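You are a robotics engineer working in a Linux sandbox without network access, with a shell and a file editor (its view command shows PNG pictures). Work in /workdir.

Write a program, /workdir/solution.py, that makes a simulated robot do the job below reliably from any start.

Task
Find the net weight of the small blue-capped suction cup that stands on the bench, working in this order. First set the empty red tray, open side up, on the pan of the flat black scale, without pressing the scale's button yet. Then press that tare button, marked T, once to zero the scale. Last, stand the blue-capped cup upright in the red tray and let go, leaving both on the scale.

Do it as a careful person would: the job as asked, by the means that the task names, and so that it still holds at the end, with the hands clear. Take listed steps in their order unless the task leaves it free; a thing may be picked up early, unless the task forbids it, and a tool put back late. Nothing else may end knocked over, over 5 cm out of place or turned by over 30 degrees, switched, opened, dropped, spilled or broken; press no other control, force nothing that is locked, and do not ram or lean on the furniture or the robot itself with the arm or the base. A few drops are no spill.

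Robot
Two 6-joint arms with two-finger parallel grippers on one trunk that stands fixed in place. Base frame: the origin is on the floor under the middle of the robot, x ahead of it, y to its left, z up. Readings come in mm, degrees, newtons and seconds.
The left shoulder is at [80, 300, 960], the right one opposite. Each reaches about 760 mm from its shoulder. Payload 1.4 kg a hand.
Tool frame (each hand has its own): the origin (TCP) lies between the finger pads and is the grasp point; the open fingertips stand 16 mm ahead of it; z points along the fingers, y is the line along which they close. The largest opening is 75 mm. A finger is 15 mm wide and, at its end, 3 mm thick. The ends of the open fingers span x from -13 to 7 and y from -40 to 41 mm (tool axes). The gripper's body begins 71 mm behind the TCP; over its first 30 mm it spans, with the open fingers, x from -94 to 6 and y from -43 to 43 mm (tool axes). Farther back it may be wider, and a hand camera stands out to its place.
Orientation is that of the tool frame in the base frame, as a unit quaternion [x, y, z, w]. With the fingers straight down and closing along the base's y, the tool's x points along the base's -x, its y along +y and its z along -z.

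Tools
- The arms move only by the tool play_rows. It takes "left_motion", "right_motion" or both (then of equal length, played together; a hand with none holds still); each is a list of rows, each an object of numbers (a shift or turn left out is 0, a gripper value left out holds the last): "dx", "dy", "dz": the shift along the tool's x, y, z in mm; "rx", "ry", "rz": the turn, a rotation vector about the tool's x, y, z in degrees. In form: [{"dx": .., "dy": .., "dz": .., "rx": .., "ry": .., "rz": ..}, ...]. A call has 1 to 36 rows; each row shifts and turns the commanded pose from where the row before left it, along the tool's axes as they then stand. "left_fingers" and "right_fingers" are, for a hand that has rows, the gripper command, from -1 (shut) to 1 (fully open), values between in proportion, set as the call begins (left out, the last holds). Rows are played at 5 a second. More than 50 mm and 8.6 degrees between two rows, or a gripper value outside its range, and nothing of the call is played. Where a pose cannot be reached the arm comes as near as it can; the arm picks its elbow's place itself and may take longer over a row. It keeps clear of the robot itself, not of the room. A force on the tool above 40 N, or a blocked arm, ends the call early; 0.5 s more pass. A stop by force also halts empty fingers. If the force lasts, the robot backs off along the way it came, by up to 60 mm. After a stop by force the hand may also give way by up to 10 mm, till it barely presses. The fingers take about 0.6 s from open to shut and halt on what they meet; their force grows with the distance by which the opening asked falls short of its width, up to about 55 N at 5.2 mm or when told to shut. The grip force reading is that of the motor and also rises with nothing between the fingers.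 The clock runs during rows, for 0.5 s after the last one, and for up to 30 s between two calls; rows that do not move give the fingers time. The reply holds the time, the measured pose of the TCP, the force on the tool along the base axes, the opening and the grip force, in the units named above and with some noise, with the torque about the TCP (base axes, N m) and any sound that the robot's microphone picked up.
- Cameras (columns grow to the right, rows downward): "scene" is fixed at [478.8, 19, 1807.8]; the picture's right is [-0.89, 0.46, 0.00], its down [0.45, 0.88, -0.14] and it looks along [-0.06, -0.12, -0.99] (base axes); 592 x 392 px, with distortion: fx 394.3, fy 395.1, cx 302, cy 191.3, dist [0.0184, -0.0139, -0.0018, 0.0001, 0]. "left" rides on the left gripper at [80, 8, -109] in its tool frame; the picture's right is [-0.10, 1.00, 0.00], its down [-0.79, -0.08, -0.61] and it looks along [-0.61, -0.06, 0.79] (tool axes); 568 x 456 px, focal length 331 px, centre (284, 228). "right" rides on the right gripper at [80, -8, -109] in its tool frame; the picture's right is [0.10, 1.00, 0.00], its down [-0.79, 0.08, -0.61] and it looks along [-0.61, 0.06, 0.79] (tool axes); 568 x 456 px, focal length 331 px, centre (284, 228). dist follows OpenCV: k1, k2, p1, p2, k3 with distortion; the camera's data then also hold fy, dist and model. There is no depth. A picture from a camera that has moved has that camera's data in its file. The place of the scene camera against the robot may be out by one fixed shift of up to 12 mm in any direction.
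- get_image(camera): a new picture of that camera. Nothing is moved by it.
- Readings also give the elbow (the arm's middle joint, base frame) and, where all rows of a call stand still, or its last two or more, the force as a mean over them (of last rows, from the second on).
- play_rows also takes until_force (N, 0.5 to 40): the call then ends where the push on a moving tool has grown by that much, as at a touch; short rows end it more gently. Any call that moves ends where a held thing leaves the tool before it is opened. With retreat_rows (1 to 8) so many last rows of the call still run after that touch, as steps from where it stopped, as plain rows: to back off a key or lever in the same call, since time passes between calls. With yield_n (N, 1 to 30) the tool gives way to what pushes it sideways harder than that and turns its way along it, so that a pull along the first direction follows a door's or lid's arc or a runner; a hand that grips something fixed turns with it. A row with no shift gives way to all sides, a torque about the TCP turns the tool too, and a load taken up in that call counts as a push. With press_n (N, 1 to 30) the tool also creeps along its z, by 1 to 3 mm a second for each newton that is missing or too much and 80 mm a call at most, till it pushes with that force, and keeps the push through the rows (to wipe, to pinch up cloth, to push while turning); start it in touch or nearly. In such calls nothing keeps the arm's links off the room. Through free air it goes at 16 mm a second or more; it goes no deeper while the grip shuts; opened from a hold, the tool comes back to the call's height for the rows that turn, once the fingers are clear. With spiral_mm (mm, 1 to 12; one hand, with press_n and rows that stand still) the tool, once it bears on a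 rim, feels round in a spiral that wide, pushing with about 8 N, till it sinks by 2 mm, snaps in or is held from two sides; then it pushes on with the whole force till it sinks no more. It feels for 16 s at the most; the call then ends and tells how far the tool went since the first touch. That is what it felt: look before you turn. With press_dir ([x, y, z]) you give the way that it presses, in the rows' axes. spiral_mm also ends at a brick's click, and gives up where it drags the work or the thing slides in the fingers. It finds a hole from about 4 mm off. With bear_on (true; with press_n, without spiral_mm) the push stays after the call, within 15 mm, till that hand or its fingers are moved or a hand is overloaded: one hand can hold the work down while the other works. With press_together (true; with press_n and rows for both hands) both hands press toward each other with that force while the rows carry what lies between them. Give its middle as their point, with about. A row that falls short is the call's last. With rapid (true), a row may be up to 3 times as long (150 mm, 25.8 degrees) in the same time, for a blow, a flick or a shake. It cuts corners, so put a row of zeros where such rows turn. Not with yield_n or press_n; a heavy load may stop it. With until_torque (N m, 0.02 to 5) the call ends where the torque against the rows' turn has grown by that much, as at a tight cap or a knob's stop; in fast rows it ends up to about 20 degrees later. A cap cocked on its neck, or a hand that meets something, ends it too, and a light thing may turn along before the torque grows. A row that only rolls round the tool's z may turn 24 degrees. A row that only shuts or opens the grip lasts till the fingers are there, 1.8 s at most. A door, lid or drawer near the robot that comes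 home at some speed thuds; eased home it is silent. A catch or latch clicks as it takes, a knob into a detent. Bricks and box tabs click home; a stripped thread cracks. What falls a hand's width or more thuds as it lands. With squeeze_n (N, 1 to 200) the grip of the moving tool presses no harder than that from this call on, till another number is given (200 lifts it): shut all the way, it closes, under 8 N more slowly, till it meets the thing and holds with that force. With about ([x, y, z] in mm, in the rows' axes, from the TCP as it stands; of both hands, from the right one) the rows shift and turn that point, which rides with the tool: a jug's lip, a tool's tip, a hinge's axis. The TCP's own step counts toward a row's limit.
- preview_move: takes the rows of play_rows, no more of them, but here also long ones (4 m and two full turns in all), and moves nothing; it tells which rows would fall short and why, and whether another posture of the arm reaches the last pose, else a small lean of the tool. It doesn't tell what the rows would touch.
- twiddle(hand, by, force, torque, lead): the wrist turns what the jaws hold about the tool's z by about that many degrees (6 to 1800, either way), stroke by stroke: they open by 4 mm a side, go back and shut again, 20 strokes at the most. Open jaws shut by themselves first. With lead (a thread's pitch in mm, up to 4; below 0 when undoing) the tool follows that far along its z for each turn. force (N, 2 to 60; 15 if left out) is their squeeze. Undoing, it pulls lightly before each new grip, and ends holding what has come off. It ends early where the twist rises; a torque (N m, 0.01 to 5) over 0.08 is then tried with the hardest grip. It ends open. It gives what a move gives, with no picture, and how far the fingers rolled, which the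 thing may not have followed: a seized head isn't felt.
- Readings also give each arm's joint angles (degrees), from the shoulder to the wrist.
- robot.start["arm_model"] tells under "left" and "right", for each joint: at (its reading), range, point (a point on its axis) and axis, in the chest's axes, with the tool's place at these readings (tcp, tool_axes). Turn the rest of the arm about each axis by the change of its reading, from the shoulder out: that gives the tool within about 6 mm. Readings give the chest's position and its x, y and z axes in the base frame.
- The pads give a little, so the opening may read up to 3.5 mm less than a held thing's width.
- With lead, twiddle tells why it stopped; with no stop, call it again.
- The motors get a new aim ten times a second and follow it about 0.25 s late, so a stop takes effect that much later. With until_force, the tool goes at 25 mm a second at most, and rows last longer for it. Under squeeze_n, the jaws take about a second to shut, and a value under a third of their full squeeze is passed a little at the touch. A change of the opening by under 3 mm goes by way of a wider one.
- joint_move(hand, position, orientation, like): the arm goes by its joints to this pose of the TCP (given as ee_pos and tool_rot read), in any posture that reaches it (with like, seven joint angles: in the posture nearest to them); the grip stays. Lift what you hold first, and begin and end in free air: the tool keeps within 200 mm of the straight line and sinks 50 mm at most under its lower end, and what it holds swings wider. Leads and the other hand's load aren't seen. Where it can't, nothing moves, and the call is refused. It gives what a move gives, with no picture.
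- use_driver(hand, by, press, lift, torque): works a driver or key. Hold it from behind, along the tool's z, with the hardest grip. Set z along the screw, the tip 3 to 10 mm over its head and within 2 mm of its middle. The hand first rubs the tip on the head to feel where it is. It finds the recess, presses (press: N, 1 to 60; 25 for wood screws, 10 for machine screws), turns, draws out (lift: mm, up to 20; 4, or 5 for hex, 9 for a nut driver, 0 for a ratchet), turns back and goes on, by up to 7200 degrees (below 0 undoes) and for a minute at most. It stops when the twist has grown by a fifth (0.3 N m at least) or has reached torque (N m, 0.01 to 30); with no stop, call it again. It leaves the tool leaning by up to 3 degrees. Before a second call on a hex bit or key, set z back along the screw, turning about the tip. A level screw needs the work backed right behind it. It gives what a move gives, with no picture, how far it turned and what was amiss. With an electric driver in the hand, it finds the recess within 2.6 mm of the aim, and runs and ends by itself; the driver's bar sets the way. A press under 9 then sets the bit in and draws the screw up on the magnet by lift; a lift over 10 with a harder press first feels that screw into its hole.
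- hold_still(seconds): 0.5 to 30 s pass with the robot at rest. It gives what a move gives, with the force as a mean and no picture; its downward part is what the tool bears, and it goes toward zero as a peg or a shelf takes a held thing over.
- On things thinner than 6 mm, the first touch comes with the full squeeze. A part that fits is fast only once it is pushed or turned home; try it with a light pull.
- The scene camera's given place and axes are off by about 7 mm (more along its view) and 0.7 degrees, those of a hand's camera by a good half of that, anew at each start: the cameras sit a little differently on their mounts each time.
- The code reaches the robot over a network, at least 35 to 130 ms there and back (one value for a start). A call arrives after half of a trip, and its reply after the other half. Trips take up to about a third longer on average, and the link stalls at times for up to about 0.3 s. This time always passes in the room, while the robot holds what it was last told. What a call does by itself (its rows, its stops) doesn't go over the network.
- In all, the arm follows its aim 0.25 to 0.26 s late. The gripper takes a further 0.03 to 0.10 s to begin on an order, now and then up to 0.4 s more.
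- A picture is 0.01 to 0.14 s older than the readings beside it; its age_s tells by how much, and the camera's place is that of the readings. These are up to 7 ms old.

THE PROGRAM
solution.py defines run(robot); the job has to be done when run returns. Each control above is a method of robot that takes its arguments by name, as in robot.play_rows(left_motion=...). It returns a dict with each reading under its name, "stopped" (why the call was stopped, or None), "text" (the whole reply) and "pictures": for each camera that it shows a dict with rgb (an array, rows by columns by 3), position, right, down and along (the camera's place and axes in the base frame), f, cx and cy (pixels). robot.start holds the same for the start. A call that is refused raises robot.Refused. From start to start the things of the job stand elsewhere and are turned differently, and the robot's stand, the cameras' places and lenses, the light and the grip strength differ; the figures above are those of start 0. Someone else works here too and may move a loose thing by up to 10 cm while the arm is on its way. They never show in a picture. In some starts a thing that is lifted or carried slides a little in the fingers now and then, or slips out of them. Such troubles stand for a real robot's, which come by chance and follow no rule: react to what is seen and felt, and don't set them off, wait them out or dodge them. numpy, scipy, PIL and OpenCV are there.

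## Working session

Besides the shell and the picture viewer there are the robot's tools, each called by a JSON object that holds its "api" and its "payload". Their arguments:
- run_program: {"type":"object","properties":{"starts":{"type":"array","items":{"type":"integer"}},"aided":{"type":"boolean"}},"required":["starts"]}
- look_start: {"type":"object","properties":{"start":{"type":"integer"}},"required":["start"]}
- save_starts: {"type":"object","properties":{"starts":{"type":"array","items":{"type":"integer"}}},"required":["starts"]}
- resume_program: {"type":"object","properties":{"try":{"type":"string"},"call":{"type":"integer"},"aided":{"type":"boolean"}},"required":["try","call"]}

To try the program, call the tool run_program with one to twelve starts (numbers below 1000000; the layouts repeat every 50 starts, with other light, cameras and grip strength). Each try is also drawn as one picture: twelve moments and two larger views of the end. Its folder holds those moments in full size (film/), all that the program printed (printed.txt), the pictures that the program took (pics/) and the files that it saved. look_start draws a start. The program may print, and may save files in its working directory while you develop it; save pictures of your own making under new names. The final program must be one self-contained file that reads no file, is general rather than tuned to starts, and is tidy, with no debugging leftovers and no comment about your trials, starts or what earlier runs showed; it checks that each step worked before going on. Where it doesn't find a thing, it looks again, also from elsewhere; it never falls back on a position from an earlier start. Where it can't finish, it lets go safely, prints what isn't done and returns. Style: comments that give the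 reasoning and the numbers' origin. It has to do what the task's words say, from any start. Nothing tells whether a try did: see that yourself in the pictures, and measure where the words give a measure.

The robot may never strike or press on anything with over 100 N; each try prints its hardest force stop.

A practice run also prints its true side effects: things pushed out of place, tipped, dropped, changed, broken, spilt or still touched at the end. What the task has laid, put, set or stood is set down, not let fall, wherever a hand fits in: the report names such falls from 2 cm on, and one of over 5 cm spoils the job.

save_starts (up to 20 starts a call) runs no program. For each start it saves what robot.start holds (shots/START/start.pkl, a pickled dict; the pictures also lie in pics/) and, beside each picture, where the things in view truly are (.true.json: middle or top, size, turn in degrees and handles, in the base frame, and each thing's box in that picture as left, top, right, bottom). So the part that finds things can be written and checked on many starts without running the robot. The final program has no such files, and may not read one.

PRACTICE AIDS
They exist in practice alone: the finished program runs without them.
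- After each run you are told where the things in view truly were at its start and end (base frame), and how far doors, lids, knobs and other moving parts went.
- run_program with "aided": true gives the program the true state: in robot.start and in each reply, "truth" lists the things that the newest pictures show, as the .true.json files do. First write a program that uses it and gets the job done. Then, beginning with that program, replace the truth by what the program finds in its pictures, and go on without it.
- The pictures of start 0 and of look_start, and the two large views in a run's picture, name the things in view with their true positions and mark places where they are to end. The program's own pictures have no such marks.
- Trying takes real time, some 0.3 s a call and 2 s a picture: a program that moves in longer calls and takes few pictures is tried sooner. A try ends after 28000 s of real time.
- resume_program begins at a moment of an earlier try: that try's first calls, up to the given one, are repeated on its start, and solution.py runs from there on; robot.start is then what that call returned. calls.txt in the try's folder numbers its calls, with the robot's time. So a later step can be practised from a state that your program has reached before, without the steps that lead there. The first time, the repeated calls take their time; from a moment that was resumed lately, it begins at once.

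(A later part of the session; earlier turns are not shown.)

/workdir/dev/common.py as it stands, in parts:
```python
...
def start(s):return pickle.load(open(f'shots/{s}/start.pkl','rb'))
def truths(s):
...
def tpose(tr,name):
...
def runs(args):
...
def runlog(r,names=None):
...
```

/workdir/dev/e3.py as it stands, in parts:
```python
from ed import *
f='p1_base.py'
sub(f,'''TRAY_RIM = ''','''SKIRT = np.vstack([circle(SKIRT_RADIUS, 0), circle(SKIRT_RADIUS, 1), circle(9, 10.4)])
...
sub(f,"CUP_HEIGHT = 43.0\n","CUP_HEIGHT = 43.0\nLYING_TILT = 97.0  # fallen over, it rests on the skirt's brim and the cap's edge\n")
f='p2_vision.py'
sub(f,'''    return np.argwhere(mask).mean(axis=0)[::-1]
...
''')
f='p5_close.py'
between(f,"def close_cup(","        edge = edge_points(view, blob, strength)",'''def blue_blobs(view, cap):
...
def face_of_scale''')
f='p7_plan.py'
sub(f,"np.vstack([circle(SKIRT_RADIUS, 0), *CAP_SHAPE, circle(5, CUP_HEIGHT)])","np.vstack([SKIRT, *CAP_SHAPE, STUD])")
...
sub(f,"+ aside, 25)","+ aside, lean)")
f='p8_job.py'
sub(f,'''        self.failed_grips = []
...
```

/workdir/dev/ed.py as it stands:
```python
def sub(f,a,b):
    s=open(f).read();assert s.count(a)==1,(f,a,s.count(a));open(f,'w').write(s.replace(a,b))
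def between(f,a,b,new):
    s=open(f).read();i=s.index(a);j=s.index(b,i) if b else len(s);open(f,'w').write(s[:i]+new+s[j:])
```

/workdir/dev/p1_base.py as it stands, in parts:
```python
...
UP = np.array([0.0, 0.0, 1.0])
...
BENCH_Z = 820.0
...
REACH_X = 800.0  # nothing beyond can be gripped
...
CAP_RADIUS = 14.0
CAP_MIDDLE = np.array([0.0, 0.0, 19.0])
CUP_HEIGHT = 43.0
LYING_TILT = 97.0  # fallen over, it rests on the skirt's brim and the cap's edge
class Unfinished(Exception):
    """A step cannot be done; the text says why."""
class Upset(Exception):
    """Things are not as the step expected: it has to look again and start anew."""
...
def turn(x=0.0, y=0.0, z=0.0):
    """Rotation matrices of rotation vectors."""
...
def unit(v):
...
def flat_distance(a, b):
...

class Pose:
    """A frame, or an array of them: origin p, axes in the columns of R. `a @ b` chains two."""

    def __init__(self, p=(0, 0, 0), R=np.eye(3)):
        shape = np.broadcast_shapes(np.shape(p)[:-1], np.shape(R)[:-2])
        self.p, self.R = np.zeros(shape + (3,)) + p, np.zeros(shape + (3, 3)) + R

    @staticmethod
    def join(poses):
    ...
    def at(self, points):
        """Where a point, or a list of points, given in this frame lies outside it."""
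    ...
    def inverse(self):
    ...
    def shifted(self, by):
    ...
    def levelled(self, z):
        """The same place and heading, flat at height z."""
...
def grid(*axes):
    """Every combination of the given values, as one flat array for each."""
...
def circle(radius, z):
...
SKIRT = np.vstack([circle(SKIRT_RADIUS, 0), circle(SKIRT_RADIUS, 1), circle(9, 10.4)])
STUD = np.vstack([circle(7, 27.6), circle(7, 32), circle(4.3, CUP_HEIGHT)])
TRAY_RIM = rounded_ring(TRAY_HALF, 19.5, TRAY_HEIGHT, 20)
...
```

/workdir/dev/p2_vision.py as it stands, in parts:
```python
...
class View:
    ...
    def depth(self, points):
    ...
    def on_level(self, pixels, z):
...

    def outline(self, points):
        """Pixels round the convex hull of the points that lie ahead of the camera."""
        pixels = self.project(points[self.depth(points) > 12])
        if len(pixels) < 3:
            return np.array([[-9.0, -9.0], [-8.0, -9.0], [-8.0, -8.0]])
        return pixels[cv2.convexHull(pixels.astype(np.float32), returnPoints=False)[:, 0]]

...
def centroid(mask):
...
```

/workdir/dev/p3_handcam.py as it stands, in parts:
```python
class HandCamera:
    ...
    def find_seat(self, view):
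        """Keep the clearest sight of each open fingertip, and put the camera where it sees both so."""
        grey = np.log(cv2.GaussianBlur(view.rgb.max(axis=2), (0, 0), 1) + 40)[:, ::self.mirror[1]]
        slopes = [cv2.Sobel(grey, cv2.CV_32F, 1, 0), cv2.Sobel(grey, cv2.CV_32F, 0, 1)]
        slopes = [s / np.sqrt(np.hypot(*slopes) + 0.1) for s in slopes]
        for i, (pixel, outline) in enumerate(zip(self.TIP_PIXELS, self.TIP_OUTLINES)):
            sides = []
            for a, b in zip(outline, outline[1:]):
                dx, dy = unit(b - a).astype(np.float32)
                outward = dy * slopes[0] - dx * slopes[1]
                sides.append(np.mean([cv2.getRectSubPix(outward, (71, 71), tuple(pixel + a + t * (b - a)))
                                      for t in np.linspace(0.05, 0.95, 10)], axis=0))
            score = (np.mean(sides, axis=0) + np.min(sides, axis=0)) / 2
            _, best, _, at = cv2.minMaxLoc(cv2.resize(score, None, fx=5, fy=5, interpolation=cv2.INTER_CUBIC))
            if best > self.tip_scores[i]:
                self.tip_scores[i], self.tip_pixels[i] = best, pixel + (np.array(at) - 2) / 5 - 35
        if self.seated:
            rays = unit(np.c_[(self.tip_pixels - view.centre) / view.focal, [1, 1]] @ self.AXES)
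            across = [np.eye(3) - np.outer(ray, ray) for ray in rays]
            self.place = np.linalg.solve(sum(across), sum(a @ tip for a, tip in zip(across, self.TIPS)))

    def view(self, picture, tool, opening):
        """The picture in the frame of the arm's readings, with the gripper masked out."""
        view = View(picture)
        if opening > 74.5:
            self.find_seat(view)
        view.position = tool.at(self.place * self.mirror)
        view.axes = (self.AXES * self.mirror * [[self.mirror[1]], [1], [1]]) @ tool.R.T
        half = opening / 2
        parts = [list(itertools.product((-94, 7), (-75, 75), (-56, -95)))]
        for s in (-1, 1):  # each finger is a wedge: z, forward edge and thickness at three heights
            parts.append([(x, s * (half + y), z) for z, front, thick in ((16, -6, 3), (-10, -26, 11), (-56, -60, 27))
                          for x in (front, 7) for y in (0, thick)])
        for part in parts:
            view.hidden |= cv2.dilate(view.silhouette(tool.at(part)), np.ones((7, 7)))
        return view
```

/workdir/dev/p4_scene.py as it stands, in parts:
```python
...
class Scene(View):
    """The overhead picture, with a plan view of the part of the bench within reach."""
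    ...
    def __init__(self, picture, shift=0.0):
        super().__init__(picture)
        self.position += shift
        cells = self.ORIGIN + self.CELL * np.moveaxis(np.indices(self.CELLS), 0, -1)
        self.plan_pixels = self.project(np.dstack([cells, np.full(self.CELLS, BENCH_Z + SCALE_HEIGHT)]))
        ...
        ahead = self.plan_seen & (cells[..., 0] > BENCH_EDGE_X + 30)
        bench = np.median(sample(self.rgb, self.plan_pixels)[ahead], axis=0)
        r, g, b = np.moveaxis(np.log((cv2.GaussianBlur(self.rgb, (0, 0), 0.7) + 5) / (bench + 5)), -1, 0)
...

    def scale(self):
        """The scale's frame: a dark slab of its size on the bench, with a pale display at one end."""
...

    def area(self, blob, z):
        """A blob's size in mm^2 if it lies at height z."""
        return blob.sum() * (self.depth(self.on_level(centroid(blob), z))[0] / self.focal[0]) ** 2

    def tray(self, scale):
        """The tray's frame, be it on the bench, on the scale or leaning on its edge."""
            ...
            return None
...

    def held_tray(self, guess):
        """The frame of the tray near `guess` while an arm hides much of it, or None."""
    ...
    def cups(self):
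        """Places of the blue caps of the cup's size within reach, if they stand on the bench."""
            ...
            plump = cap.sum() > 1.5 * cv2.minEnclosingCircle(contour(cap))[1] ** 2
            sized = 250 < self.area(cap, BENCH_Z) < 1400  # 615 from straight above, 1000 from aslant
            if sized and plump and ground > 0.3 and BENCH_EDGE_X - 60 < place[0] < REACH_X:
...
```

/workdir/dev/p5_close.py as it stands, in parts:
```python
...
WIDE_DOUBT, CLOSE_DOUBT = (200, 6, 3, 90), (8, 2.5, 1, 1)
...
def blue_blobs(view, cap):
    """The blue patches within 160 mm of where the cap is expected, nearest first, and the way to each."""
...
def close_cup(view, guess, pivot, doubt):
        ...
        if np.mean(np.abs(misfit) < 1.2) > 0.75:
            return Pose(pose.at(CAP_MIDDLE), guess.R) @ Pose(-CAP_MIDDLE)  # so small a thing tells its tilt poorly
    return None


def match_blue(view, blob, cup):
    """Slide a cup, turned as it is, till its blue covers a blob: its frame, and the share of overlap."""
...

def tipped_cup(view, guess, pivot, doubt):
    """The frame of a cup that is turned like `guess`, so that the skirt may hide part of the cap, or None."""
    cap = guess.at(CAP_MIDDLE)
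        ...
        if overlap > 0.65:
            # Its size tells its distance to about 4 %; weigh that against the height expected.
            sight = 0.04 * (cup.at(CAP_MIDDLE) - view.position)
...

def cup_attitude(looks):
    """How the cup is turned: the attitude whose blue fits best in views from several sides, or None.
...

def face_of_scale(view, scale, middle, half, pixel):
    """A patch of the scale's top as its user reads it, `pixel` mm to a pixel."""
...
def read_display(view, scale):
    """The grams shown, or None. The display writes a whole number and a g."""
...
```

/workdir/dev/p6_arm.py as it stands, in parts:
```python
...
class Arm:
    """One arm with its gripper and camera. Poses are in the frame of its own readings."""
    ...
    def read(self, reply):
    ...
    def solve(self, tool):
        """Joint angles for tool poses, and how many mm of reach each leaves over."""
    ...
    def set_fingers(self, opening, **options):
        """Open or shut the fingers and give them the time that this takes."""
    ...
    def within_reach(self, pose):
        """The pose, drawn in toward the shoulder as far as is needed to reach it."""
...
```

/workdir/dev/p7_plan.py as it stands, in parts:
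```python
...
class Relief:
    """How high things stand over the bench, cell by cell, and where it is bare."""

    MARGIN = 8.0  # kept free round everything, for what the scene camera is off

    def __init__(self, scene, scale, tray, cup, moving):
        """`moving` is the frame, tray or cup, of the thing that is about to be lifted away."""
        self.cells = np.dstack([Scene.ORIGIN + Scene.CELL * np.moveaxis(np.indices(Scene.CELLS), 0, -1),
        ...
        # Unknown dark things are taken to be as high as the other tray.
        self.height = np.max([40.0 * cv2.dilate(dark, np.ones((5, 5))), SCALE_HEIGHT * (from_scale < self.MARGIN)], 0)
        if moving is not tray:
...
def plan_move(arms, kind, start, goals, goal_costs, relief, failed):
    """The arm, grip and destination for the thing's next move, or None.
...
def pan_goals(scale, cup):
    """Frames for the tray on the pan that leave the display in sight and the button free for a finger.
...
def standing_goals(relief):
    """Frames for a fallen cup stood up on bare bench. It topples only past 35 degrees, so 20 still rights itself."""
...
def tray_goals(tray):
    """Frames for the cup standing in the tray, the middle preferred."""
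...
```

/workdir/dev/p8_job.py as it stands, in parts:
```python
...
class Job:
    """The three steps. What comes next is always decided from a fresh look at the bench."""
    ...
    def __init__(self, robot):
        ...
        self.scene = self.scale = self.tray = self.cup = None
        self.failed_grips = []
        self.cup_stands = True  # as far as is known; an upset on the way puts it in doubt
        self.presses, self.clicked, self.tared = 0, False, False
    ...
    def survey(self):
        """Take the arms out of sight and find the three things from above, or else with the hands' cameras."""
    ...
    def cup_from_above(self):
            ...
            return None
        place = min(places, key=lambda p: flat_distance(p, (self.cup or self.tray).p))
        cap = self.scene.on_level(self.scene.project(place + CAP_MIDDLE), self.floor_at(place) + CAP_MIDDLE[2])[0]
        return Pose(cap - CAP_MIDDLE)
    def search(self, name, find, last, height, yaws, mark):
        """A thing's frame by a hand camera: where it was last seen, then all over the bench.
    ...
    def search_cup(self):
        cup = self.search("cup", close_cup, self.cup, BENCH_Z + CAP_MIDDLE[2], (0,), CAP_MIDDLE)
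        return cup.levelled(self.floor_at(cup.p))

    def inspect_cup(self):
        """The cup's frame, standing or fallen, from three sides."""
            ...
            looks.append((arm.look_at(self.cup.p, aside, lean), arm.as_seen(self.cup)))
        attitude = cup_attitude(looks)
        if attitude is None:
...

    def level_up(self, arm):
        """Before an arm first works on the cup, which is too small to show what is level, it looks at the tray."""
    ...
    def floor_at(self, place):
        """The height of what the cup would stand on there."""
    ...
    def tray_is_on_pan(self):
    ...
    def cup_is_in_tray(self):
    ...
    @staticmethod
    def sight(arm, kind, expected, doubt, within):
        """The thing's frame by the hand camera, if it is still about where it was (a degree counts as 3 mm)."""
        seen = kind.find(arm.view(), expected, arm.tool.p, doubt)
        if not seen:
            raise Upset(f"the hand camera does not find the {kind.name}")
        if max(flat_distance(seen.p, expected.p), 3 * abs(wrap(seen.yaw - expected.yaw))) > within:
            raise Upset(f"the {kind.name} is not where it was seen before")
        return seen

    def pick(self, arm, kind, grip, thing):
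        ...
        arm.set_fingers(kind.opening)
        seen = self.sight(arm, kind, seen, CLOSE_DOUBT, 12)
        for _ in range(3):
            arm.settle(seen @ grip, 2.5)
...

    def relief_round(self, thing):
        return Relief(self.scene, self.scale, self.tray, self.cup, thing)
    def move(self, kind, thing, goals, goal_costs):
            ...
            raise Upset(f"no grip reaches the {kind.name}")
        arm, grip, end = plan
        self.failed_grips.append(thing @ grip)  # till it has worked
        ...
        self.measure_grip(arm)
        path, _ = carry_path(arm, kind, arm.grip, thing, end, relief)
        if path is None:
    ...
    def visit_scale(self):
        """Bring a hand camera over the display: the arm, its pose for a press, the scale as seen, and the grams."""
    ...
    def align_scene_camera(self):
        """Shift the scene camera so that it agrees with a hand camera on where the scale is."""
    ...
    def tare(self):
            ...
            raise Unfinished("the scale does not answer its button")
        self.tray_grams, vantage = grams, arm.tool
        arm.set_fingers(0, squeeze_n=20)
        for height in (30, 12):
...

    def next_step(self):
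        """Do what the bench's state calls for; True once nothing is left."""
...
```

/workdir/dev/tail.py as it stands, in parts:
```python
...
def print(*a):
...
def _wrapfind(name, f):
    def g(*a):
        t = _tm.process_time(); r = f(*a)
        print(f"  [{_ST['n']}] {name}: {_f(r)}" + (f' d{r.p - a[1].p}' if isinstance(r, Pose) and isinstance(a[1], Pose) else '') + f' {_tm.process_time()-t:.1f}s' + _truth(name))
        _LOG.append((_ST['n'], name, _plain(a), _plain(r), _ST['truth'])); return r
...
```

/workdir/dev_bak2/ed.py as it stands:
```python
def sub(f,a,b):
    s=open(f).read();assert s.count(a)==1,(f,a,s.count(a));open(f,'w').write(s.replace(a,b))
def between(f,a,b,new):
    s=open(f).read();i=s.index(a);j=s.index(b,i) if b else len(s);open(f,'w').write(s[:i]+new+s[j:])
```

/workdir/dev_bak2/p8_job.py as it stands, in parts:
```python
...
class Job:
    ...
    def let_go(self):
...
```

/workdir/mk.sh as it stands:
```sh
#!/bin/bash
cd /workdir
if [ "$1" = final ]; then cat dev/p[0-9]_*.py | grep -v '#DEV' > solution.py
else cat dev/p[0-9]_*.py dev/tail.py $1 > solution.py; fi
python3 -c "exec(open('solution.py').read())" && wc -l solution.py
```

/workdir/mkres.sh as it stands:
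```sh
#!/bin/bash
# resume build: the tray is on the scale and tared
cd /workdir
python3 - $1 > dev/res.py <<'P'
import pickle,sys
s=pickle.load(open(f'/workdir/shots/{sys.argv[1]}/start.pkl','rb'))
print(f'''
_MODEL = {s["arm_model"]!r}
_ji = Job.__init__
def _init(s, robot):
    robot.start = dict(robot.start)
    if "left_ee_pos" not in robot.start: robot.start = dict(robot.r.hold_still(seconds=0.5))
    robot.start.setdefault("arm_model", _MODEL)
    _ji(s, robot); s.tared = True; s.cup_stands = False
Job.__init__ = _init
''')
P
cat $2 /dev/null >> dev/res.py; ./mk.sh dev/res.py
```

View /workdir/pics/a.png

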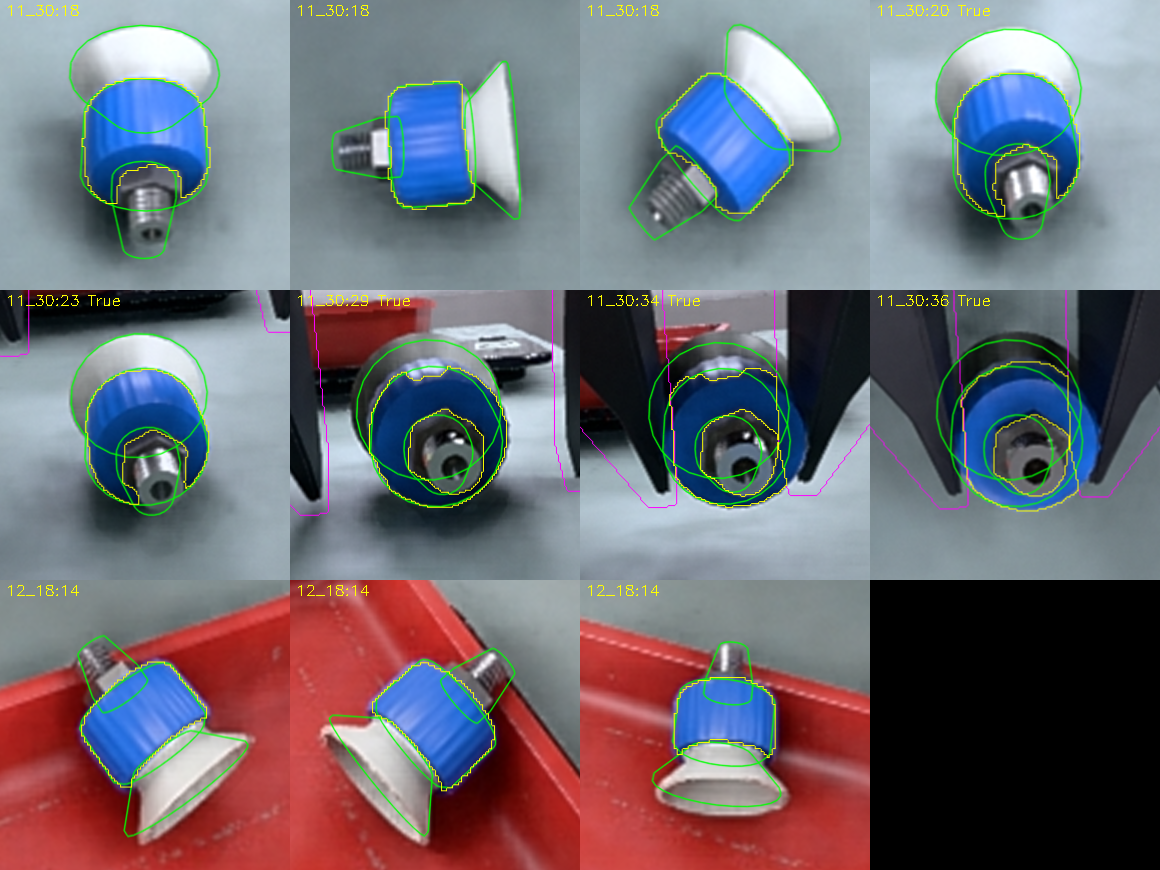

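```bash
cd /workdir/dev; cat > e4.py <<'E'
from ed import *
f='p1_base.py'
sub(f,'''class Pose:''','''def meeting_point(points, directions):
    """The point nearest to several lines."""
    across = [np.eye(3) - np.outer(direction, direction) for direction in unit(directions)]
    return np.linalg.solve(sum(across), sum(a @ point for a, point in zip(across, points)))


class Pose:''')
sub(f,"circle(7, 27.6), circle(7, 32)","circle(7.5, 27.6), circle(7.5, 32)")
f='p3_handcam.py'
between(f,"            rays = unit(np.c_[(self.tip_pixels","    def view(",'''            rays = np.c_[(self.tip_pixels - view.centre) / view.focal, [1, 1]] @ self.AXES
            self.place = meeting_point(self.TIPS, rays)

''')
f='p5_close.py'
between(f,"            # Its size tells its distance to about 4","def face_of_scale",'''            # Its size tells its distance only to 15 %, so slide it along the line of sight toward the guess.
            sight = 0.15 * (cup.at(CAP_MIDDLE) - view.position)
            weighted = sight / np.repeat(doubt[:2], [2, 1]) ** 2
            return cup.shifted(sight * (weighted @ (cap - cup.at(CAP_MIDDLE))) / (1 + weighted @ sight))
    return None


def cup_from_all_sides(looks):
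    """The cup's frame, in that which it would have if it stood where expected, or None.

    Each look is a view and that standing frame in it. One view can mistake a
    fallen cup for a standing one; the attitude that fits all views cannot.
    """
    yaw, tilt = grid(np.arange(-180, 180, 12), [55, 70, 85, LYING_TILT, 125])  # it may lean on a wall
    frames = Pose(CAP_MIDDLE, turn(z=[0, *yaw]) @ turn(y=[0, *tilt])) @ Pose(-CAP_MIDDLE)
    sights = [(view, standing, *blue) for view, standing in looks
              for blue in blue_blobs(view, standing.at(CAP_MIDDLE))[:1]]
    if len(sights) < 2:
        return None
    matches = [[match_blue(view, blob, (standing @ frame).shifted(shift)) for view, standing, shift, blob in sights]
               for frame in frames]
    overlaps = np.array([[overlap for _, overlap in row] for row in matches]).mean(axis=1)
    best = overlaps.argmax()
    print("  attitudes", [(int([0, *yaw][i]), int([0, *tilt][i]), round(float(overlaps[i]), 3)) for i in [0, *np.argsort(-overlaps)[:4]]]) #DEV
    if overlaps[best] < 0.7:
        return None
    eyes, caps = np.swapaxes([standing.inverse().at([view.position, cup.at(CAP_MIDDLE)])
                              for (view, standing, _, _), (cup, _) in zip(sights, matches[best])], 0, 1)
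    return frames[best].shifted(meeting_point(caps, caps - eyes) - CAP_MIDDLE)


''')
f='p7_plan.py'
sub(f,'''    MARGIN = 8.0  # kept free round everything, for what the scene camera is off

''','')
sub(f,'''cup, moving):
        """`moving` is the frame, tray or cup, of the thing that is about to be lifted away."""''','''cup, moving, margin):
        """`moving` is the frame, tray or cup, that is about to be lifted away; all else grows by `margin`."""''')
s=open(f).read().replace('self.MARGIN','margin');open(f,'w').write(s)
f='p8_job.py'
between(f,"        attitude = cup_attitude(looks)","    def level_up",'''        cup = cup_from_all_sides(looks)
        if not cup:
            raise Upset("the hand camera cannot make out how the cup stands")
        return self.cup @ cup

''')
between(f,"    def relief_round(self, thing):","        arm, grip, end = plan",'''    def relief_round(self, thing, margin=8):
        return Relief(self.scene, self.scale, self.tray, self.cup, thing, margin)

    def move(self, kind, thing, goals, goal_costs):
        """Take a thing to one of the goals, or to a place on the way there."""
        for margin in (8, 2, -4):  # for what the scene camera is off; less only where nothing else will do
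            plan = plan_move(self.arms, kind, thing, goals, goal_costs, self.relief_round(thing, margin), self.failed_grips)
            if plan:
                break
        else:
            raise Upset(f"no grip reaches the {kind.name}")
''')
sub(f,"thing, end, relief)","thing, end, self.relief_round(thing))")
s=open('tail.py').read().replace('cup_attitude','cup_from_all_sides').replace("and isinstance(a[1], Pose)","and len(a) > 1 and isinstance(a[1], Pose)");open('tail.py','w').write(s)
E
python3 e4.py; cd ..; ./mkres.sh 18
```

```text
1554 solution.py
```

{"api": "resume_program", "payload": {"try": "010_start18", "call": 80, "aided": true}}

```text
start 18: the program ran to its end; ended at 377 s after 119 calls; force stops 0; side effects: none; picture: runs/013_start18/film.png
truly, at the start (base frame, mm): red hold tray middle [585.0, 95.0, 834.0], turned 160.0 degrees; check scale pan top [509.0, -200.0, 838.0], turned -90.0 degrees; check scale tare button middle [405.0, -255.0, 839.0], slid to -0.0 (shut 0.0, open 2.0); blue-capped suction cup middle [408.0, 226.0, 841.0], turned 105.0 degrees; red hold tray top [585.0, 95.0, 824.0], turned 160.0 degrees; check scale middle [491.0, -200.0, 829.0], turned -90.0 degrees; spares drawer middle [562.0, -182.0, 701.0], slid to 0.0 (shut 0.0, open 340.0)
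truly, at the end (base frame, mm): red hold tray middle [514.0, -203.0, 852.0], turned -179.0 degrees; check scale pan top [509.0, -200.0, 838.0], turned -90.0 degrees; check scale tare button middle [405.0, -255.0, 839.0], slid to -0.0 (shut 0.0, open 2.0); blue-capped suction cup middle [516.0, -201.0, 863.0], turned 47.0 degrees; red hold tray top [514.0, -203.0, 842.0], turned -179.0 degrees
truly, parts that move: check scale tare button slides from 0 (shut) to 2 (open) mm: -0 at the start, -0 to -0 on the way, -0 at the end; spares drawer slides from 0 (shut) to 340 (open) mm: 0 at the start, 0 to 0 on the way, 0 at the end; tool drawer slides from 0 (shut) to 340 (open) mm: 0 at the start, 0 to 0 on the way, 0 at the end
Done. Net weight of the cup: 16 g.
END calls 119 time 377.2
```

```bash
cd /workdir; sed 's/  */ /g' runs/013_start18/dev.txt | grep -vE "calib| to \[.*lw[0-9]*$" | cut -c1-160 | sed -n '4,60p'
```

```text
SURVEY [8] t158.7 scale [ 493.6 -201.3 838. ] yaw0.6 tilt0.0 (1.57) tray [ 511.5 -202.2 838. ] yaw-0.1 tilt0.0 cup [ 562.3 -190. 842. ] yaw0.0 tilt0.0 shift [-1
 attitudes [(0, 0, 0.528), (12, 70, 0.917), (24, 70, 0.908), (12, 85, 0.873), (24, 85, 0.863)]
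 [14] cup_from_all_sides: [-21.3 -2.5 20.4] yaw12.0 tilt70.0 1.2s TRUE cup(560,-189,835 y90 t73)
PLAN cup None 0.8s
PLAN cup None 0.7s
PLAN cup right grip [-5.2 0. 17. ] yaw0.0 tilt60.0 end [420.6 63.7 838. ] yaw60.0 tilt83.0 0.9s
 [16] tipped_cup: [ 544.9 -187.1 862.1] yaw11.0 tilt69.5 d[ 2.3 1.6 -0.7] 0.0s TRUE cup(560,-189,835 y90 t73)
 [18] fingers 56.0 -> 55.7 f0.3 at [ 561.2 -183.7 915.3]
 [19] tipped_cup: [ 541.9 -190.2 861. ] yaw11.0 tilt69.5 d[-3. -3.1 -1.1] 0.0s TRUE cup(560,-189,835 y90 t73)
 [21] tipped_cup: None 0.0s TRUE cup(560,-189,835 y90 t73)
Looking again: the hand camera does not find the cup.
 [23] fingers 75.0 -> 74.8 f0.0 at [ 556.1 -187.8 943.7]
SURVEY [25] t191.4 scale [ 492.7 -200.7 838. ] yaw1.0 tilt0.0 (1.56) tray [ 511.5 -202.2 838. ] yaw-0.0 tilt0.0 cup [ 562.3 -190. 842. ] yaw0.0 tilt0.0 shift [-
 attitudes [(0, 0, 0.534), (12, 70, 0.911), (24, 70, 0.903), (12, 85, 0.871), (24, 85, 0.862)]
 [31] cup_from_all_sides: [-21.1 -1.9 19.5] yaw12.0 tilt70.0 1.2s TRUE cup(560,-189,835 y90 t73)
PLAN cup None 0.8s
PLAN cup None 0.7s
PLAN cup right grip [-6. 0. 19.5] yaw0.0 tilt85.0 end [439.4 -56.3 838. ] yaw120.0 tilt83.0 0.9s
 [33] tipped_cup: [ 546.1 -187. 860.3] yaw10.4 tilt69.5 d[ 2.5 0.8 -0.4] 0.0s TRUE cup(560,-189,835 y90 t73)
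 [35] fingers 56.0 -> 56.0 f0.0 at [ 565.4 -182.8 911.6]
 [36] tipped_cup: [ 543.5 -189. 859.8] yaw10.4 tilt69.5 d[-2.7 -2. -0.4] 0.0s TRUE cup(560,-189,835 y90 t73)
 [40] tipped_cup: [ 546.7 -191. 860.1] yaw10.4 tilt69.5 d[ 3.2 -2. 0.3] 0.0s TRUE cup(564,-188,835 y90 t73)
 [41] fingers 0 -> 27.5 f23.7 at [ 556.4 -187.1 869.7]
 [43] tipped_cup: [ 540.4 -190.4 883.3] yaw10.4 tilt70.6 d[ 0.5 -0.1 5.4] 0.0s TRUE cup(560,-186,855 y77 t73)
 grip [-1.1 0.1 17.2] believed cup [ 538.7 -193.5 884.6] yaw12.0 tilt71.0 low 867.6
 [45] tipped_cup: [439.7 -56.5 879.4] yaw118.2 tilt83.3 d[ 0. 0.1 -0.3] 0.0s TRUE cup(431,-40,844 y-136 t100)
 grip [-1.4 0.2 17.1] believed cup [440.3 -57.6 881.6] yaw120.0 tilt82.9 low 863.6
 [47] t233.5 r to [430.6 -40.3 835.2] yaw118.1 tilt1.7 err[ 0.3 -0.8 5.8] F[3.8, 3.6, 5.3] w27.5 lw57 touch
 [48] fingers 52.0 -> 52.1 f0.0 at [430.4 -42.3 842. ]
 [50] fingers 75.0 -> 74.9 f0.0 at [432. -41. 940.1]
SURVEY [52] t245.5 scale [ 491.9 -201.3 838. ] yaw0.7 tilt0.0 (1.60) tray [ 515.5 -202.1 838. ] yaw0.7 tilt0.0 cup [431.3 -39. 820. ] yaw0.0 tilt0.0 shift [-17.
 attitudes [(0, 0, 0.448), (120, 97, 0.916), (-60, 85, 0.874), (120, 85, 0.863), (-60, 97, 0.842)]
 [58] cup_from_all_sides: [ 7.5 -17. 20.5] yaw120.0 tilt83.0 1.3s TRUE cup(430,-40,808 y-141 t97)
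PLAN cup right grip [-5.4 0. 22.5] yaw0.0 tilt65.0 end [427.5 -2.1 823.1] yaw40.0 tilt10.0 0.8s
 [60] tipped_cup: [434.2 -59.3 839.5] yaw118.3 tilt83.5 d[-4.8 -2.9 0.4] 0.0s TRUE cup(430,-40,808 y-141 t97)
 [62] fingers 56.0 -> 55.8 f0.0 at [422.5 -39.8 879.5]
 [63] tipped_cup: [437.9 -59.4 839.5] yaw118.3 tilt83.5 d[ 3.7 -0.1 0. ] 0.0s TRUE cup(430,-40,808 y-141 t97)
 [66] tipped_cup: [437. -58.6 839.5] yaw118.3 tilt83.5 d[-0.9 0.8 0. ] 0.0s TRUE cup(430,-40,808 y-141 t97)
 [67] fingers 0 -> 27.3 f24.4 at [425.7 -39.3 841.4]
 [69] tipped_cup: [437. -58.8 857.7] yaw118.2 tilt83.2 d[-0.2 0.3 0.2] 0.0s TRUE cup(430,-41,828 y-140 t97)
 grip [-5.2 -0. 22.3] believed cup [438.3 -59.3 860.8] yaw119.9 tilt82.7 low 842.8
 [71] tipped_cup: None 0.0s TRUE cup(431,-1,840 y73 t9)
 grip [-5.2 -0. 22.3] believed cup [429. -3.3 849.2] yaw40.1 tilt9.5 low 846.3
 [73] t288.0 r to [426.3 -0.4 846. ] yaw39.2 tilt55.5 err[ 0.3 -0.1 4.4] F[-2.0, -2.1, 0.3] w27.3 lw149 touch
 [74] fingers 52.0 -> 52.3 f0.1 at [426.4 -0.3 850.1]
 [76] fingers 75.0 -> 75.0 f0.1 at [425.9 -2.6 941.2]
SURVEY [78] t298.4 scale [ 491.9 -201.4 838. ] yaw0.5 tilt0.0 (1.59) tray [ 515.5 -202.1 838. ] yaw0.7 tilt0.0 cup [432.8 2.4 820. ] yaw0.0 tilt0.0 shift [-17.9
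 [82] close_tray: [ 517.5 -202.6 840.6] yaw3.5 tilt1.1 d[ 2. -0.5 2.6] 0.1s TRUE tray(514,-203,838 y-179 t0)
 attitudes [(0, 0, 0.781), (0, 0, 0.781), (-36, 55, 0.647), (-48, 55, 0.645), (144, 125, 0.634)]
 [88] cup_from_all_sides: [ 2.4 -1.7 1.9] yaw0.0 tilt0.0 1.3s TRUE cup(431,-1,820 y73 t0)
SURVEY [90] t322.9 scale [ 491.9 -201.4 838. ] yaw0.6 tilt0.0 (1.60) tray [ 515.5 -202.1 838. ] yaw0.7 tilt0.0 cup [432.5 2.5 820. ] yaw0.0 tilt0.0 shift [-17.9
PLAN cup right grip [ 0. 0. 23.] yaw45.0 tilt20.0 end [ 515.5 -202.1 842. ] yaw-29.3 tilt0.0 2.4s
 [92] close_cup: [430.5 5.2 823.4] yaw-1.7 tilt1.0 d[-2.6 -1.8 4.3] 0.0s TRUE cup(431,-1,820 y73 t0)
 [94] fingers 62.0 -> 62.0 f0.0 at [432.2 5.5 881.2]
 [95] close_cup: [429.5 3.5 824. ] yaw-1.7 tilt1.0 d[-1. -1.7 0.6] 0.0s TRUE cup(431,-1,820 y73 t0)
 [98] close_cup: [429. 1.6 823.9] yaw-1.7 tilt1.0 d[-0.5 -1.9 -0.1] 0.0s TRUE cup(431,-1,820 y73 t0)
 [99] fingers 0 -> 27.3 f22.6 at [428.8 3.1 846.3]
```

```bash
cd /workdir/dev; cat > e5.py <<'E'
from ed import *
f='p5_close.py'
sub(f,'''  # so small a thing tells its tilt poorly
    return None
''','''  # so small a thing tells its tilt poorly
    return rough_cup(view, guess, pivot, doubt)
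''')
sub(f,'''def tipped_cup(view, guess, pivot, doubt):
    """The frame of a cup that is turned like `guess`, so that the skirt may hide part of the cap, or None."""''','''def rough_cup(view, guess, _pivot, doubt):
    """The frame of a cup that is turned like `guess`, even if skirt or glare spoil the cap's outline, or None."""''')
sub(f,'''def cup_from_all_sides(''','''def possible_cup(view, guess, _pivot, _doubt):
    """The guess moved onto something blue of the cap's size within reach, or None."""
    for shift, blob in blue_blobs(view, guess.at(CAP_MIDDLE)):
        if CAP_AREAS[0] < view.area(blob, guess.at(CAP_MIDDLE)[2]) < CAP_AREAS[1] and guess.p[0] + shift[0] < REACH_X:
            return guess.shifted(shift)
    return None


def cup_from_all_sides(''')
sub('p1_base.py',"CAP_MIDDLE = ","CAP_AREAS = (250, 1400)  # mm^2 as seen: 480 from the side, 615 from above, up to 1000 aslant and blurred\nCAP_MIDDLE = ")
f='p4_scene.py'
between(f,"    def area(self, blob, z):","    def tray(self, scale):","")
sub(f,"250 < self.area(cap, BENCH_Z) < 1400  # 615 from straight above, 1000 from aslant","CAP_AREAS[0] < self.area(cap, BENCH_Z) < CAP_AREAS[1]")
sub('p2_vision.py','''    def outline(self, points):''','''    def area(self, blob, z):
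        """A blob's size in mm^2 if it lies at height z."""
        return blob.sum() * (self.depth(self.on_level(centroid(blob), z))[0] / self.focal[0]) ** 2

    def outline(self, points):''')
for g in ('p7_plan.py','tail.py','show.py','t15.py'):
    s=open(g).read().replace('tipped_cup','rough_cup');open(g,'w').write(s)
f='p8_job.py'
sub(f,'''        self.failed_grips = []
''','''        self.failed_grips, self.false_cups = [], []
        self.upsets = 0  # in a row
''')
sub(f,'''        place = min(places, key=lambda p: flat_distance(p, (self.cup or self.tray).p))
''','''        place = min(places, key=lambda p: (sum(flat_distance(p, other) < 30 for other in self.false_cups),
                                           flat_distance(p, (self.cup or self.tray).p)))
''')
sub(f,'''        cup = self.search("cup", close_cup, self.cup, BENCH_Z + CAP_MIDDLE[2], (0,), CAP_MIDDLE)
''','''        cup = self.search("cup", possible_cup, self.cup, BENCH_Z + CAP_MIDDLE[2], (0,), CAP_MIDDLE)
''')
sub(f,'''        if not cup:
            raise''','''        if not cup:
            self.false_cups.append(self.cup.p)
            raise''')
sub(f,'''    def sight(arm, kind, expected, doubt, within):''','''    def sight(arm, kind, expected, doubt, within, needed=True):''')
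sub(f,'''        if not seen:
            raise Upset(f"the hand camera does not find the {kind.name}")
''','''        if not seen:
            if needed:
                raise Upset(f"the hand camera does not find the {kind.name}")
            return expected
''')
sub(f,'''            seen = self.sight(arm, kind, seen, CLOSE_DOUBT, 12)
            if np.abs''','''            # The fingers may hide too much of it; at a second attempt the look from just above will do.
            seen = self.sight(arm, kind, seen, CLOSE_DOUBT, 12, needed=not self.upsets)
            if np.abs''')
sub(f,'''        self.tray_grams, vantage = grams, arm.tool
''','''        if not grams and not self.upsets:  # if the tray is on the pan at a second look too, glare hides the digits
            raise Upset("the display does not show the tray's weight")
        self.tray_grams, vantage = grams, arm.tool
''')
between(f,"    def next_step(self):",None,'''    # The whole
    def place_cup(self):
        """One move of the cup toward standing in the tray; True if it is seen to stand there already."""
        if not self.cup_stands or self.cup_is_in_tray():
            self.cup = self.inspect_cup()
        self.cup_stands = False
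        if self.cup.tilt > 1:
            self.move(FallenCup, self.cup, *standing_goals(self.relief_round(self.cup)))
            return False
        self.cup = self.cup.levelled(self.floor_at(self.cup.p))
        if self.cup_is_in_tray():
            return True
        self.move(Cup, self.cup, *tray_goals(self.tray))
        self.cup_stands = True
        return False

    def next_step(self):
        """Do what the bench's state calls for; True once nothing is left."""
        self.survey()
        if self.scene_shift is None:
            self.align_scene_camera()
        elif not self.tray_is_on_pan():
            self.move(Tray, self.tray, *pan_goals(self.scale, self.cup))
        elif not self.tared:
            self.tare()
        else:
            return self.place_cup()
        return False

    def work(self):
        for _ in range(30):  # five steps if all goes well, and a few more for second grips and mishaps
            try:
                for arm in self.arms:
                    arm.let_go()
                if self.next_step():
                    return
                self.upsets = 0
            except Upset as upset:
                self.upsets += 1
                if self.upsets == 6:
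                    raise Unfinished(str(upset)) from upset
                print(f"Looking again: {upset}.")
        raise Unfinished("things keep ending up out of place")

    def net_weight(self):
        """What the display shows, in words."""
        with contextlib.suppress(Upset):
            grams = self.visit_scale()[-1]
            if grams is not None:
                return f"{grams} g"
        return "on the display, which could not be read"

    def steps_left(self):
        steps = ["set the tray on the pan"] * (not (self.tray and self.tray_is_on_pan()))
        return ", ".join(steps + ["press the tare button"] * (not self.tared) + ["stand the cup in the tray"])

    def withdraw(self):
        for arm in self.arms:
            for action in (arm.let_go, arm.park):
                with contextlib.suppress(Upset, self.robot.Refused):
                    action()


def run(robot):
    job = Job(robot)
    try:
        job.work()
        print(f"Done. The cup's net weight is {job.net_weight()}.")
    except (Unfinished, robot.Refused) as reason:
        print(f"Not done: {job.steps_left()} ({reason}).")
    finally:
        job.withdraw()
''')
E
python3 e5.py; cd ..; cat > dev/fuzz.py <<'E'
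exec(open('dev/common.py').read())
import traceback,collections,builtins
rng=np.random.default_rng(1);errs=collections.Counter();found=collections.Counter();n=0
views=[]
for r in runs(['9','10']):
    views+=[(a[0],a[2]) for _,name,a,_,_ in runlog(r,['close_tray','close_cup','close_scale'])][::2]
t=time.time()
for v,pv in views:
    for f in(close_tray,close_cup,close_scale,possible_cup):
        g=Pose(pv*[1,1,0]+[0,0,820]+rng.normal(0,[90,90,8]),turn(z=rng.uniform(-180,180)))
        for d in(WIDE_DOUBT,CLOSE_DOUBT)[rng.integers(2):][:1]:
            try:
                P=f(v,g,pv,d);found[f.__name__,P is not None]+=1
                if f is close_scale:read_display(v,g)
            except Exception as e:errs[traceback.format_exc()[-400:]]+=1
print(len(views),time.time()-t,found)
for s in range(0,40,4):
    p=dict(start(s)['pictures']['scene'])
    for mode in range(4):
        q=dict(p);im=np.array(p['rgb']).copy()
        if mode==0:im[:]=im.mean(2,keepdims=True)
        if mode==1:im[:]=0
        if mode==2:im[:]=(200,30,30)
        if mode==3:im=np.ascontiguousarray(im[::-1,::-1,::-1])
        q['rgb']=im
        try:
            S=Scene(q);sc=S.scale() or Pose([530,-200,838]);tr=S.tray(sc) or Pose([500,0,820]);S.cups();S.held_tray(tr);Relief(S,sc,tr,Pose([500,200,820]),tr,8)
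        except Exception as e:errs[traceback.format_exc()[-500:]]+=1
for k,c in errs.items():print(c,k)
E
python3 dev/fuzz.py 2>&1 | tail -60
```

```text
<string>:21: RuntimeWarning: invalid value encountered in divide
121 8.864187240600586 Counter({('close_scale', False): 115, ('close_tray', False): 103, ('close_cup', False): 95, ('possible_cup', False): 84, ('possible_cup', True): 37, ('close_cup', True): 26, ('close_tray', True): 18, ('close_scale', True): 6})
```

```bash
cd /workdir; sed -i 's/np.median(sample(self.rgb, self.plan_pixels)\[ahead\], axis=0)/np.median(sample(self.rgb, self.plan_pixels)[ahead], axis=0) + 1/' dev/p4_scene.py; cat > mksab.py <<'E'
import sys,subprocess
exec(open('dev/common.py').read())
modes={tuple(np.round(tpose(truths(int(a.split(':')[0])%50),'scale').p[:2]).tolist()+[round(start(int(a.split(':')[0])%50)['right_ee_pos'][1]/5)*5]):a.split(':')[1] for a in sys.argv[1:]}
print(modes)
open('dev/sab.py','w').write(f'''
_MODES = {modes!r}
'''+'''
_run3 = run
def run(robot):
    y = Scene(robot.start["pictures"]["scene"]).scale().p[1]
    mode = _MODES[min(_MODES, key=lambda k: abs(k[1] - y) + abs(k[2] - robot.start["right_ee_pos"][1]))]
    print("END mode", mode); once = []
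    if mode == "scale": Scene.scale = lambda s: None
    if mode == "tray": Scene.tray = lambda s, c: None
    if mode == "cup": Scene.cups = lambda s: []
    if mode[:4] == "drop":
        kind = Tray if mode[4] == "t" else Cup; share = float(mode[5:]); f = Arm.follow
        def follow(s, poses, pace, touching=False):
            if s.held is kind and poses.p.shape == (25, 3) and not once and poses.p[:, 2].max() > poses.p[0, 2] + 12:
                once.append(1); f(s, poses[:int(25 * share)], pace); s.set_fingers(34); s.set_fingers(75); s.held = None
                s.follow(s.within_reach(s.tool.shifted(UP * 60)), pace); raise Upset("DROPPED")
            f(s, poses, pace, touching)
        Arm.follow = follow
    _run3(robot)
''')
subprocess.run(['./mk.sh','dev/sab.py'])
E
python3 mksab.py 32:scale 33:tray 34:cup 35:dropt0.55 36:dropc0.6 37:dropc0.8
```

```text
1617 solution.py
{(584.0, -200.0, -175): 'scale', (530.0, -247.0, -250): 'tray', (530.0, -173.0, -100): 'cup', (480.0, -347.0, -170): 'dropt0.55', (530.0, -163.0, -100): 'dropc0.6', (530.0, -117.0, -145): 'dropc0.8'}
```

```bash
cd /workdir; python3 - <<'E'
import sys;sys.path.insert(0,'dev')
from ed import *
between('mksab.py','modes={','print(modes)',"modes={tuple(map(float,[*start(int(a.split(':')[0]))['right_ee_pos'],*start(int(a.split(':')[0]))['left_ee_pos'],*start(int(a.split(':')[0]))['pictures']['scene']['position']])):a.split(':')[1] for a in sys.argv[1:]}\n")
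sub('mksab.py','print(modes)\n','')
between('mksab.py','    y = Scene(','    print("END mode"','''    y = np.r_[robot.start["right_ee_pos"], robot.start["left_ee_pos"], robot.start["pictures"]["scene"]["position"]]
    mode = _MODES[min(_MODES, key=lambda k: np.abs(y - k).sum())]
''')
E
python3 mksab.py 32:scale 33:tray 34:cup 35:dropt0.55 36:dropc0.6 37:dropc0.8
```

```text
1617 solution.py
```

{"api": "run_program", "payload": {"starts": [32,33,34,35,36,37], "aided": true}}

```text
start 32: the program ran to its end; ended at 202 s after 125 calls; force stops 0; side effects: none; picture: runs/014_start32/film.png
truly, at the start (base frame, mm): red hold tray middle [666.0, 9.0, 834.0], turned -111.0 degrees; check scale pan top [602.0, -200.0, 838.0], turned -90.0 degrees; check scale tare button middle [498.0, -255.0, 839.0], slid to -0.0 (shut 0.0, open 2.0); blue-capped suction cup middle [500.0, 163.0, 841.0], turned 5.0 degrees; red hold tray top [666.0, 9.0, 824.0], turned -111.0 degrees; check scale middle [584.0, -200.0, 829.0], turned -90.0 degrees
truly, at the end (base frame, mm): red hold tray middle [608.0, -186.0, 852.0], turned -178.0 degrees; check scale pan top [602.0, -200.0, 838.0], turned -90.0 degrees; check scale tare button middle [498.0, -255.0, 839.0], slid to -0.0 (shut 0.0, open 2.0); blue-capped suction cup middle [604.0, -188.0, 863.0], turned -8.0 degrees; red hold tray top [608.0, -186.0, 842.0], turned -178.0 degrees
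truly, parts that move: check scale tare button slides from 0 (shut) to 2 (open) mm: -0 at the start, -0 to 2 on the way, -0 at the end; spares drawer slides from 0 (shut) to 340 (open) mm: 0 at the start, 0 to 0 on the way, 0 at the end; tool drawer slides from 0 (shut) to 340 (open) mm: 0 at the start, 0 to 0 on the way, 0 at the end
END mode scale
Done. The cup's net weight is 16 g.
END calls 125 time 201.6

start 33: the program ran to its end; ended at 186 s after 108 calls; force stops 0; side effects: none; picture: runs/014_start33/film.png
truly, at the start (base frame, mm): red hold tray middle [604.0, 16.0, 834.0], turned -93.0 degrees; check scale pan top [548.0, -247.0, 838.0], turned -90.0 degrees; check scale tare button middle [444.0, -302.0, 839.0], slid to -0.0 (shut 0.0, open 2.0); blue-capped suction cup middle [433.0, 26.0, 841.0], turned -160.0 degrees; red hold tray top [604.0, 16.0, 824.0], turned -93.0 degrees; check scale middle [530.0, -247.0, 829.0], turned -90.0 degrees; spares drawer middle [562.0, -182.0, 701.0], slid to 0.0 (shut 0.0, open 340.0)
truly, at the end (base frame, mm): red hold tray middle [551.0, -247.0, 852.0], turned -179.0 degrees; check scale pan top [548.0, -247.0, 838.0], turned -90.0 degrees; check scale tare button middle [444.0, -302.0, 839.0], slid to -0.0 (shut 0.0, open 2.0); blue-capped suction cup middle [553.0, -244.0, 863.0], turned 171.0 degrees; red hold tray top [551.0, -247.0, 842.0], turned -179.0 degrees; check scale middle [530.0, -247.0, 829.0], turned -90.0 degrees
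truly, parts that move: check scale tare button slides from 0 (shut) to 2 (open) mm: -0 at the start, -0 to 2 on the way, -0 at the end; spares drawer slides from 0 (shut) to 340 (open) mm: 0 at the start, 0 to 0 on the way, 0 at the end; tool drawer slides from 0 (shut) to 340 (open) mm: 0 at the start, 0 to 0 on the way, 0 at the end
END mode tray
Done. The cup's net weight is 16 g.
END calls 108 time 185.7

start 34: the program ran to its end; ended at 250 s after 153 calls; force stops 0; side effects: none; picture: runs/014_start34/film.png
truly, at the start (base frame, mm): red hold tray middle [600.0, 50.0, 834.0], turned -167.0 degrees; check scale pan top [548.0, -173.0, 838.0], turned -90.0 degrees; check scale tare button middle [444.0, -228.0, 839.0], slid to -0.0 (shut 0.0, open 2.0); blue-capped suction cup middle [489.0, 262.0, 841.0], turned 160.0 degrees; red hold tray top [600.0, 50.0, 824.0], turned -167.0 degrees; check scale middle [530.0, -173.0, 829.0], turned -90.0 degrees; spares drawer middle [562.0, -82.0, 701.0], slid to 0.0 (shut 0.0, open 340.0)
truly, at the end (base frame, mm): red hold tray middle [554.0, -174.0, 852.0], turned 180.0 degrees; check scale pan top [548.0, -173.0, 838.0], turned -90.0 degrees; check scale tare button middle [444.0, -228.0, 839.0], slid to -0.0 (shut 0.0, open 2.0); blue-capped suction cup middle [557.0, -170.0, 863.0], turned 115.0 degrees; red hold tray top [554.0, -174.0, 842.0], turned 180.0 degrees
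truly, parts that move: check scale tare button slides from 0 (shut) to 2 (open) mm: -0 at the start, -0 to 2 on the way, -0 at the end; spares drawer slides from 0 (shut) to 340 (open) mm: 0 at the start, 0 to 0 on the way, 0 at the end; tool drawer slides from 0 (shut) to 340 (open) mm: 0 at the start, 0 to 0 on the way, 0 at the end
END mode cup
Done. The cup's net weight is 16 g.
END calls 153 time 250.3

start 35: the program ran to its end; ended at 179 s after 105 calls; force stops 0; side effects: none; picture: runs/014_start35/film.png
truly, at the start (base frame, mm): red hold tray middle [566.0, -7.0, 834.0], turned -165.0 degrees; check scale pan top [498.0, -347.0, 838.0], turned -90.0 degrees; check scale tare button middle [394.0, -402.0, 839.0], slid to -0.0 (shut 0.0, open 2.0); blue-capped suction cup middle [455.0, 175.0, 841.0], turned 4.0 degrees; red hold tray top [566.0, -7.0, 824.0], turned -165.0 degrees; check scale middle [480.0, -347.0, 829.0], turned -90.0 degrees; spares drawer middle [512.0, -182.0, 701.0], slid to 0.0 (shut 0.0, open 340.0)
truly, at the end (base frame, mm): red hold tray middle [502.0, -350.0, 852.0], turned -180.0 degrees; check scale pan top [498.0, -347.0, 838.0], turned -90.0 degrees; check scale tare button middle [394.0, -402.0, 839.0], slid to -0.0 (shut 0.0, open 2.0); blue-capped suction cup middle [505.0, -348.0, 863.0], turned -40.0 degrees; red hold tray top [502.0, -350.0, 842.0], turned -180.0 degrees; check scale middle [480.0, -347.0, 829.0], turned -90.0 degrees; tool drawer middle [512.0, -612.0, 701.0], slid to 0.0 (shut 0.0, open 340.0)
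truly, parts that move: check scale tare button slides from 0 (shut) to 2 (open) mm: -0 at the start, -0 to 2 on the way, -0 at the end; spares drawer slides from 0 (shut) to 340 (open) mm: 0 at the start, 0 to 0 on the way, 0 at the end; tool drawer slides from 0 (shut) to 340 (open) mm: 0 at the start, 0 to 0 on the way, 0 at the end; emergency stop slides from 0 (shut) to 8 (open) mm: 0 at the start, 0 to 0 on the way, 0 at the end
END mode dropt0.55
Done. The cup's net weight is 16 g.
END calls 105 time 179.1

start 36: the program ran to its end; ended at 250 s after 140 calls; force stops 0; side effects: none; picture: runs/014_start36/film.png
truly, at the start (base frame, mm): red hold tray middle [645.0, 102.0, 834.0], turned 119.0 degrees; check scale pan top [548.0, -163.0, 838.0], turned -90.0 degrees; check scale tare button middle [444.0, -218.0, 839.0], slid to -0.0 (shut 0.0, open 2.0); blue-capped suction cup middle [438.0, 95.0, 841.0], turned -82.0 degrees; red hold tray top [645.0, 102.0, 824.0], turned 119.0 degrees; check scale middle [530.0, -163.0, 829.0], turned -90.0 degrees; spares drawer middle [562.0, -82.0, 701.0], slid to 0.0 (shut 0.0, open 340.0)
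truly, at the end (base frame, mm): red hold tray middle [550.0, -167.0, 852.0], turned 0.0 degrees; check scale pan top [548.0, -163.0, 838.0], turned -90.0 degrees; check scale tare button middle [444.0, -218.0, 839.0], slid to -0.0 (shut 0.0, open 2.0); blue-capped suction cup middle [555.0, -161.0, 863.0], turned -143.0 degrees; red hold tray top [550.0, -167.0, 842.0], turned 0.0 degrees
truly, parts that move: check scale tare button slides from 0 (shut) to 2 (open) mm: -0 at the start, -0 to 2 on the way, -0 at the end; spares drawer slides from 0 (shut) to 340 (open) mm: 0 at the start, 0 to 0 on the way, 0 at the end; tool drawer slides from 0 (shut) to 340 (open) mm: 0 at the start, 0 to 0 on the way, 0 at the end
END mode dropc0.6
Done. The cup's net weight is 16 g.
END calls 140 time 249.9

start 37: the program ran to its end; ended at 169 s after 94 calls; force stops 0; side effects: none; picture: runs/014_start37/film.png
truly, at the start (base frame, mm): red hold tray middle [651.0, 102.0, 834.0], turned -60.0 degrees; check scale pan top [548.0, -117.0, 838.0], turned -90.0 degrees; check scale tare button middle [444.0, -172.0, 839.0], slid to -0.0 (shut 0.0, open 2.0); blue-capped suction cup middle [401.0, 201.0, 841.0], turned -143.0 degrees; red hold tray top [651.0, 102.0, 824.0], turned -60.0 degrees; check scale middle [530.0, -117.0, 829.0], turned -90.0 degrees; spares drawer middle [562.0, -182.0, 701.0], slid to 0.0 (shut 0.0, open 340.0)
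truly, at the end (base frame, mm): red hold tray middle [553.0, -114.0, 852.0], turned 1.0 degrees; check scale pan top [548.0, -117.0, 838.0], turned -90.0 degrees; check scale tare button middle [444.0, -172.0, 839.0], slid to -0.0 (shut 0.0, open 2.0); blue-capped suction cup middle [544.0, -41.0, 863.0], turned 177.0 degrees; red hold tray top [553.0, -114.0, 842.0], turned 1.0 degrees
truly, parts that move: check scale tare button slides from 0 (shut) to 2 (open) mm: -0 at the start, -0 to 2 on the way, -0 at the end; spares drawer slides from 0 (shut) to 340 (open) mm: 0 at the start, 0 to 0 on the way, 0 at the end; tool drawer slides from 0 (shut) to 340 (open) mm: 0 at the start, 0 to 0 on the way, 0 at the end
END mode dropc0.8
Done. The cup's net weight is 16 g.
END calls 94 time 168.5
```

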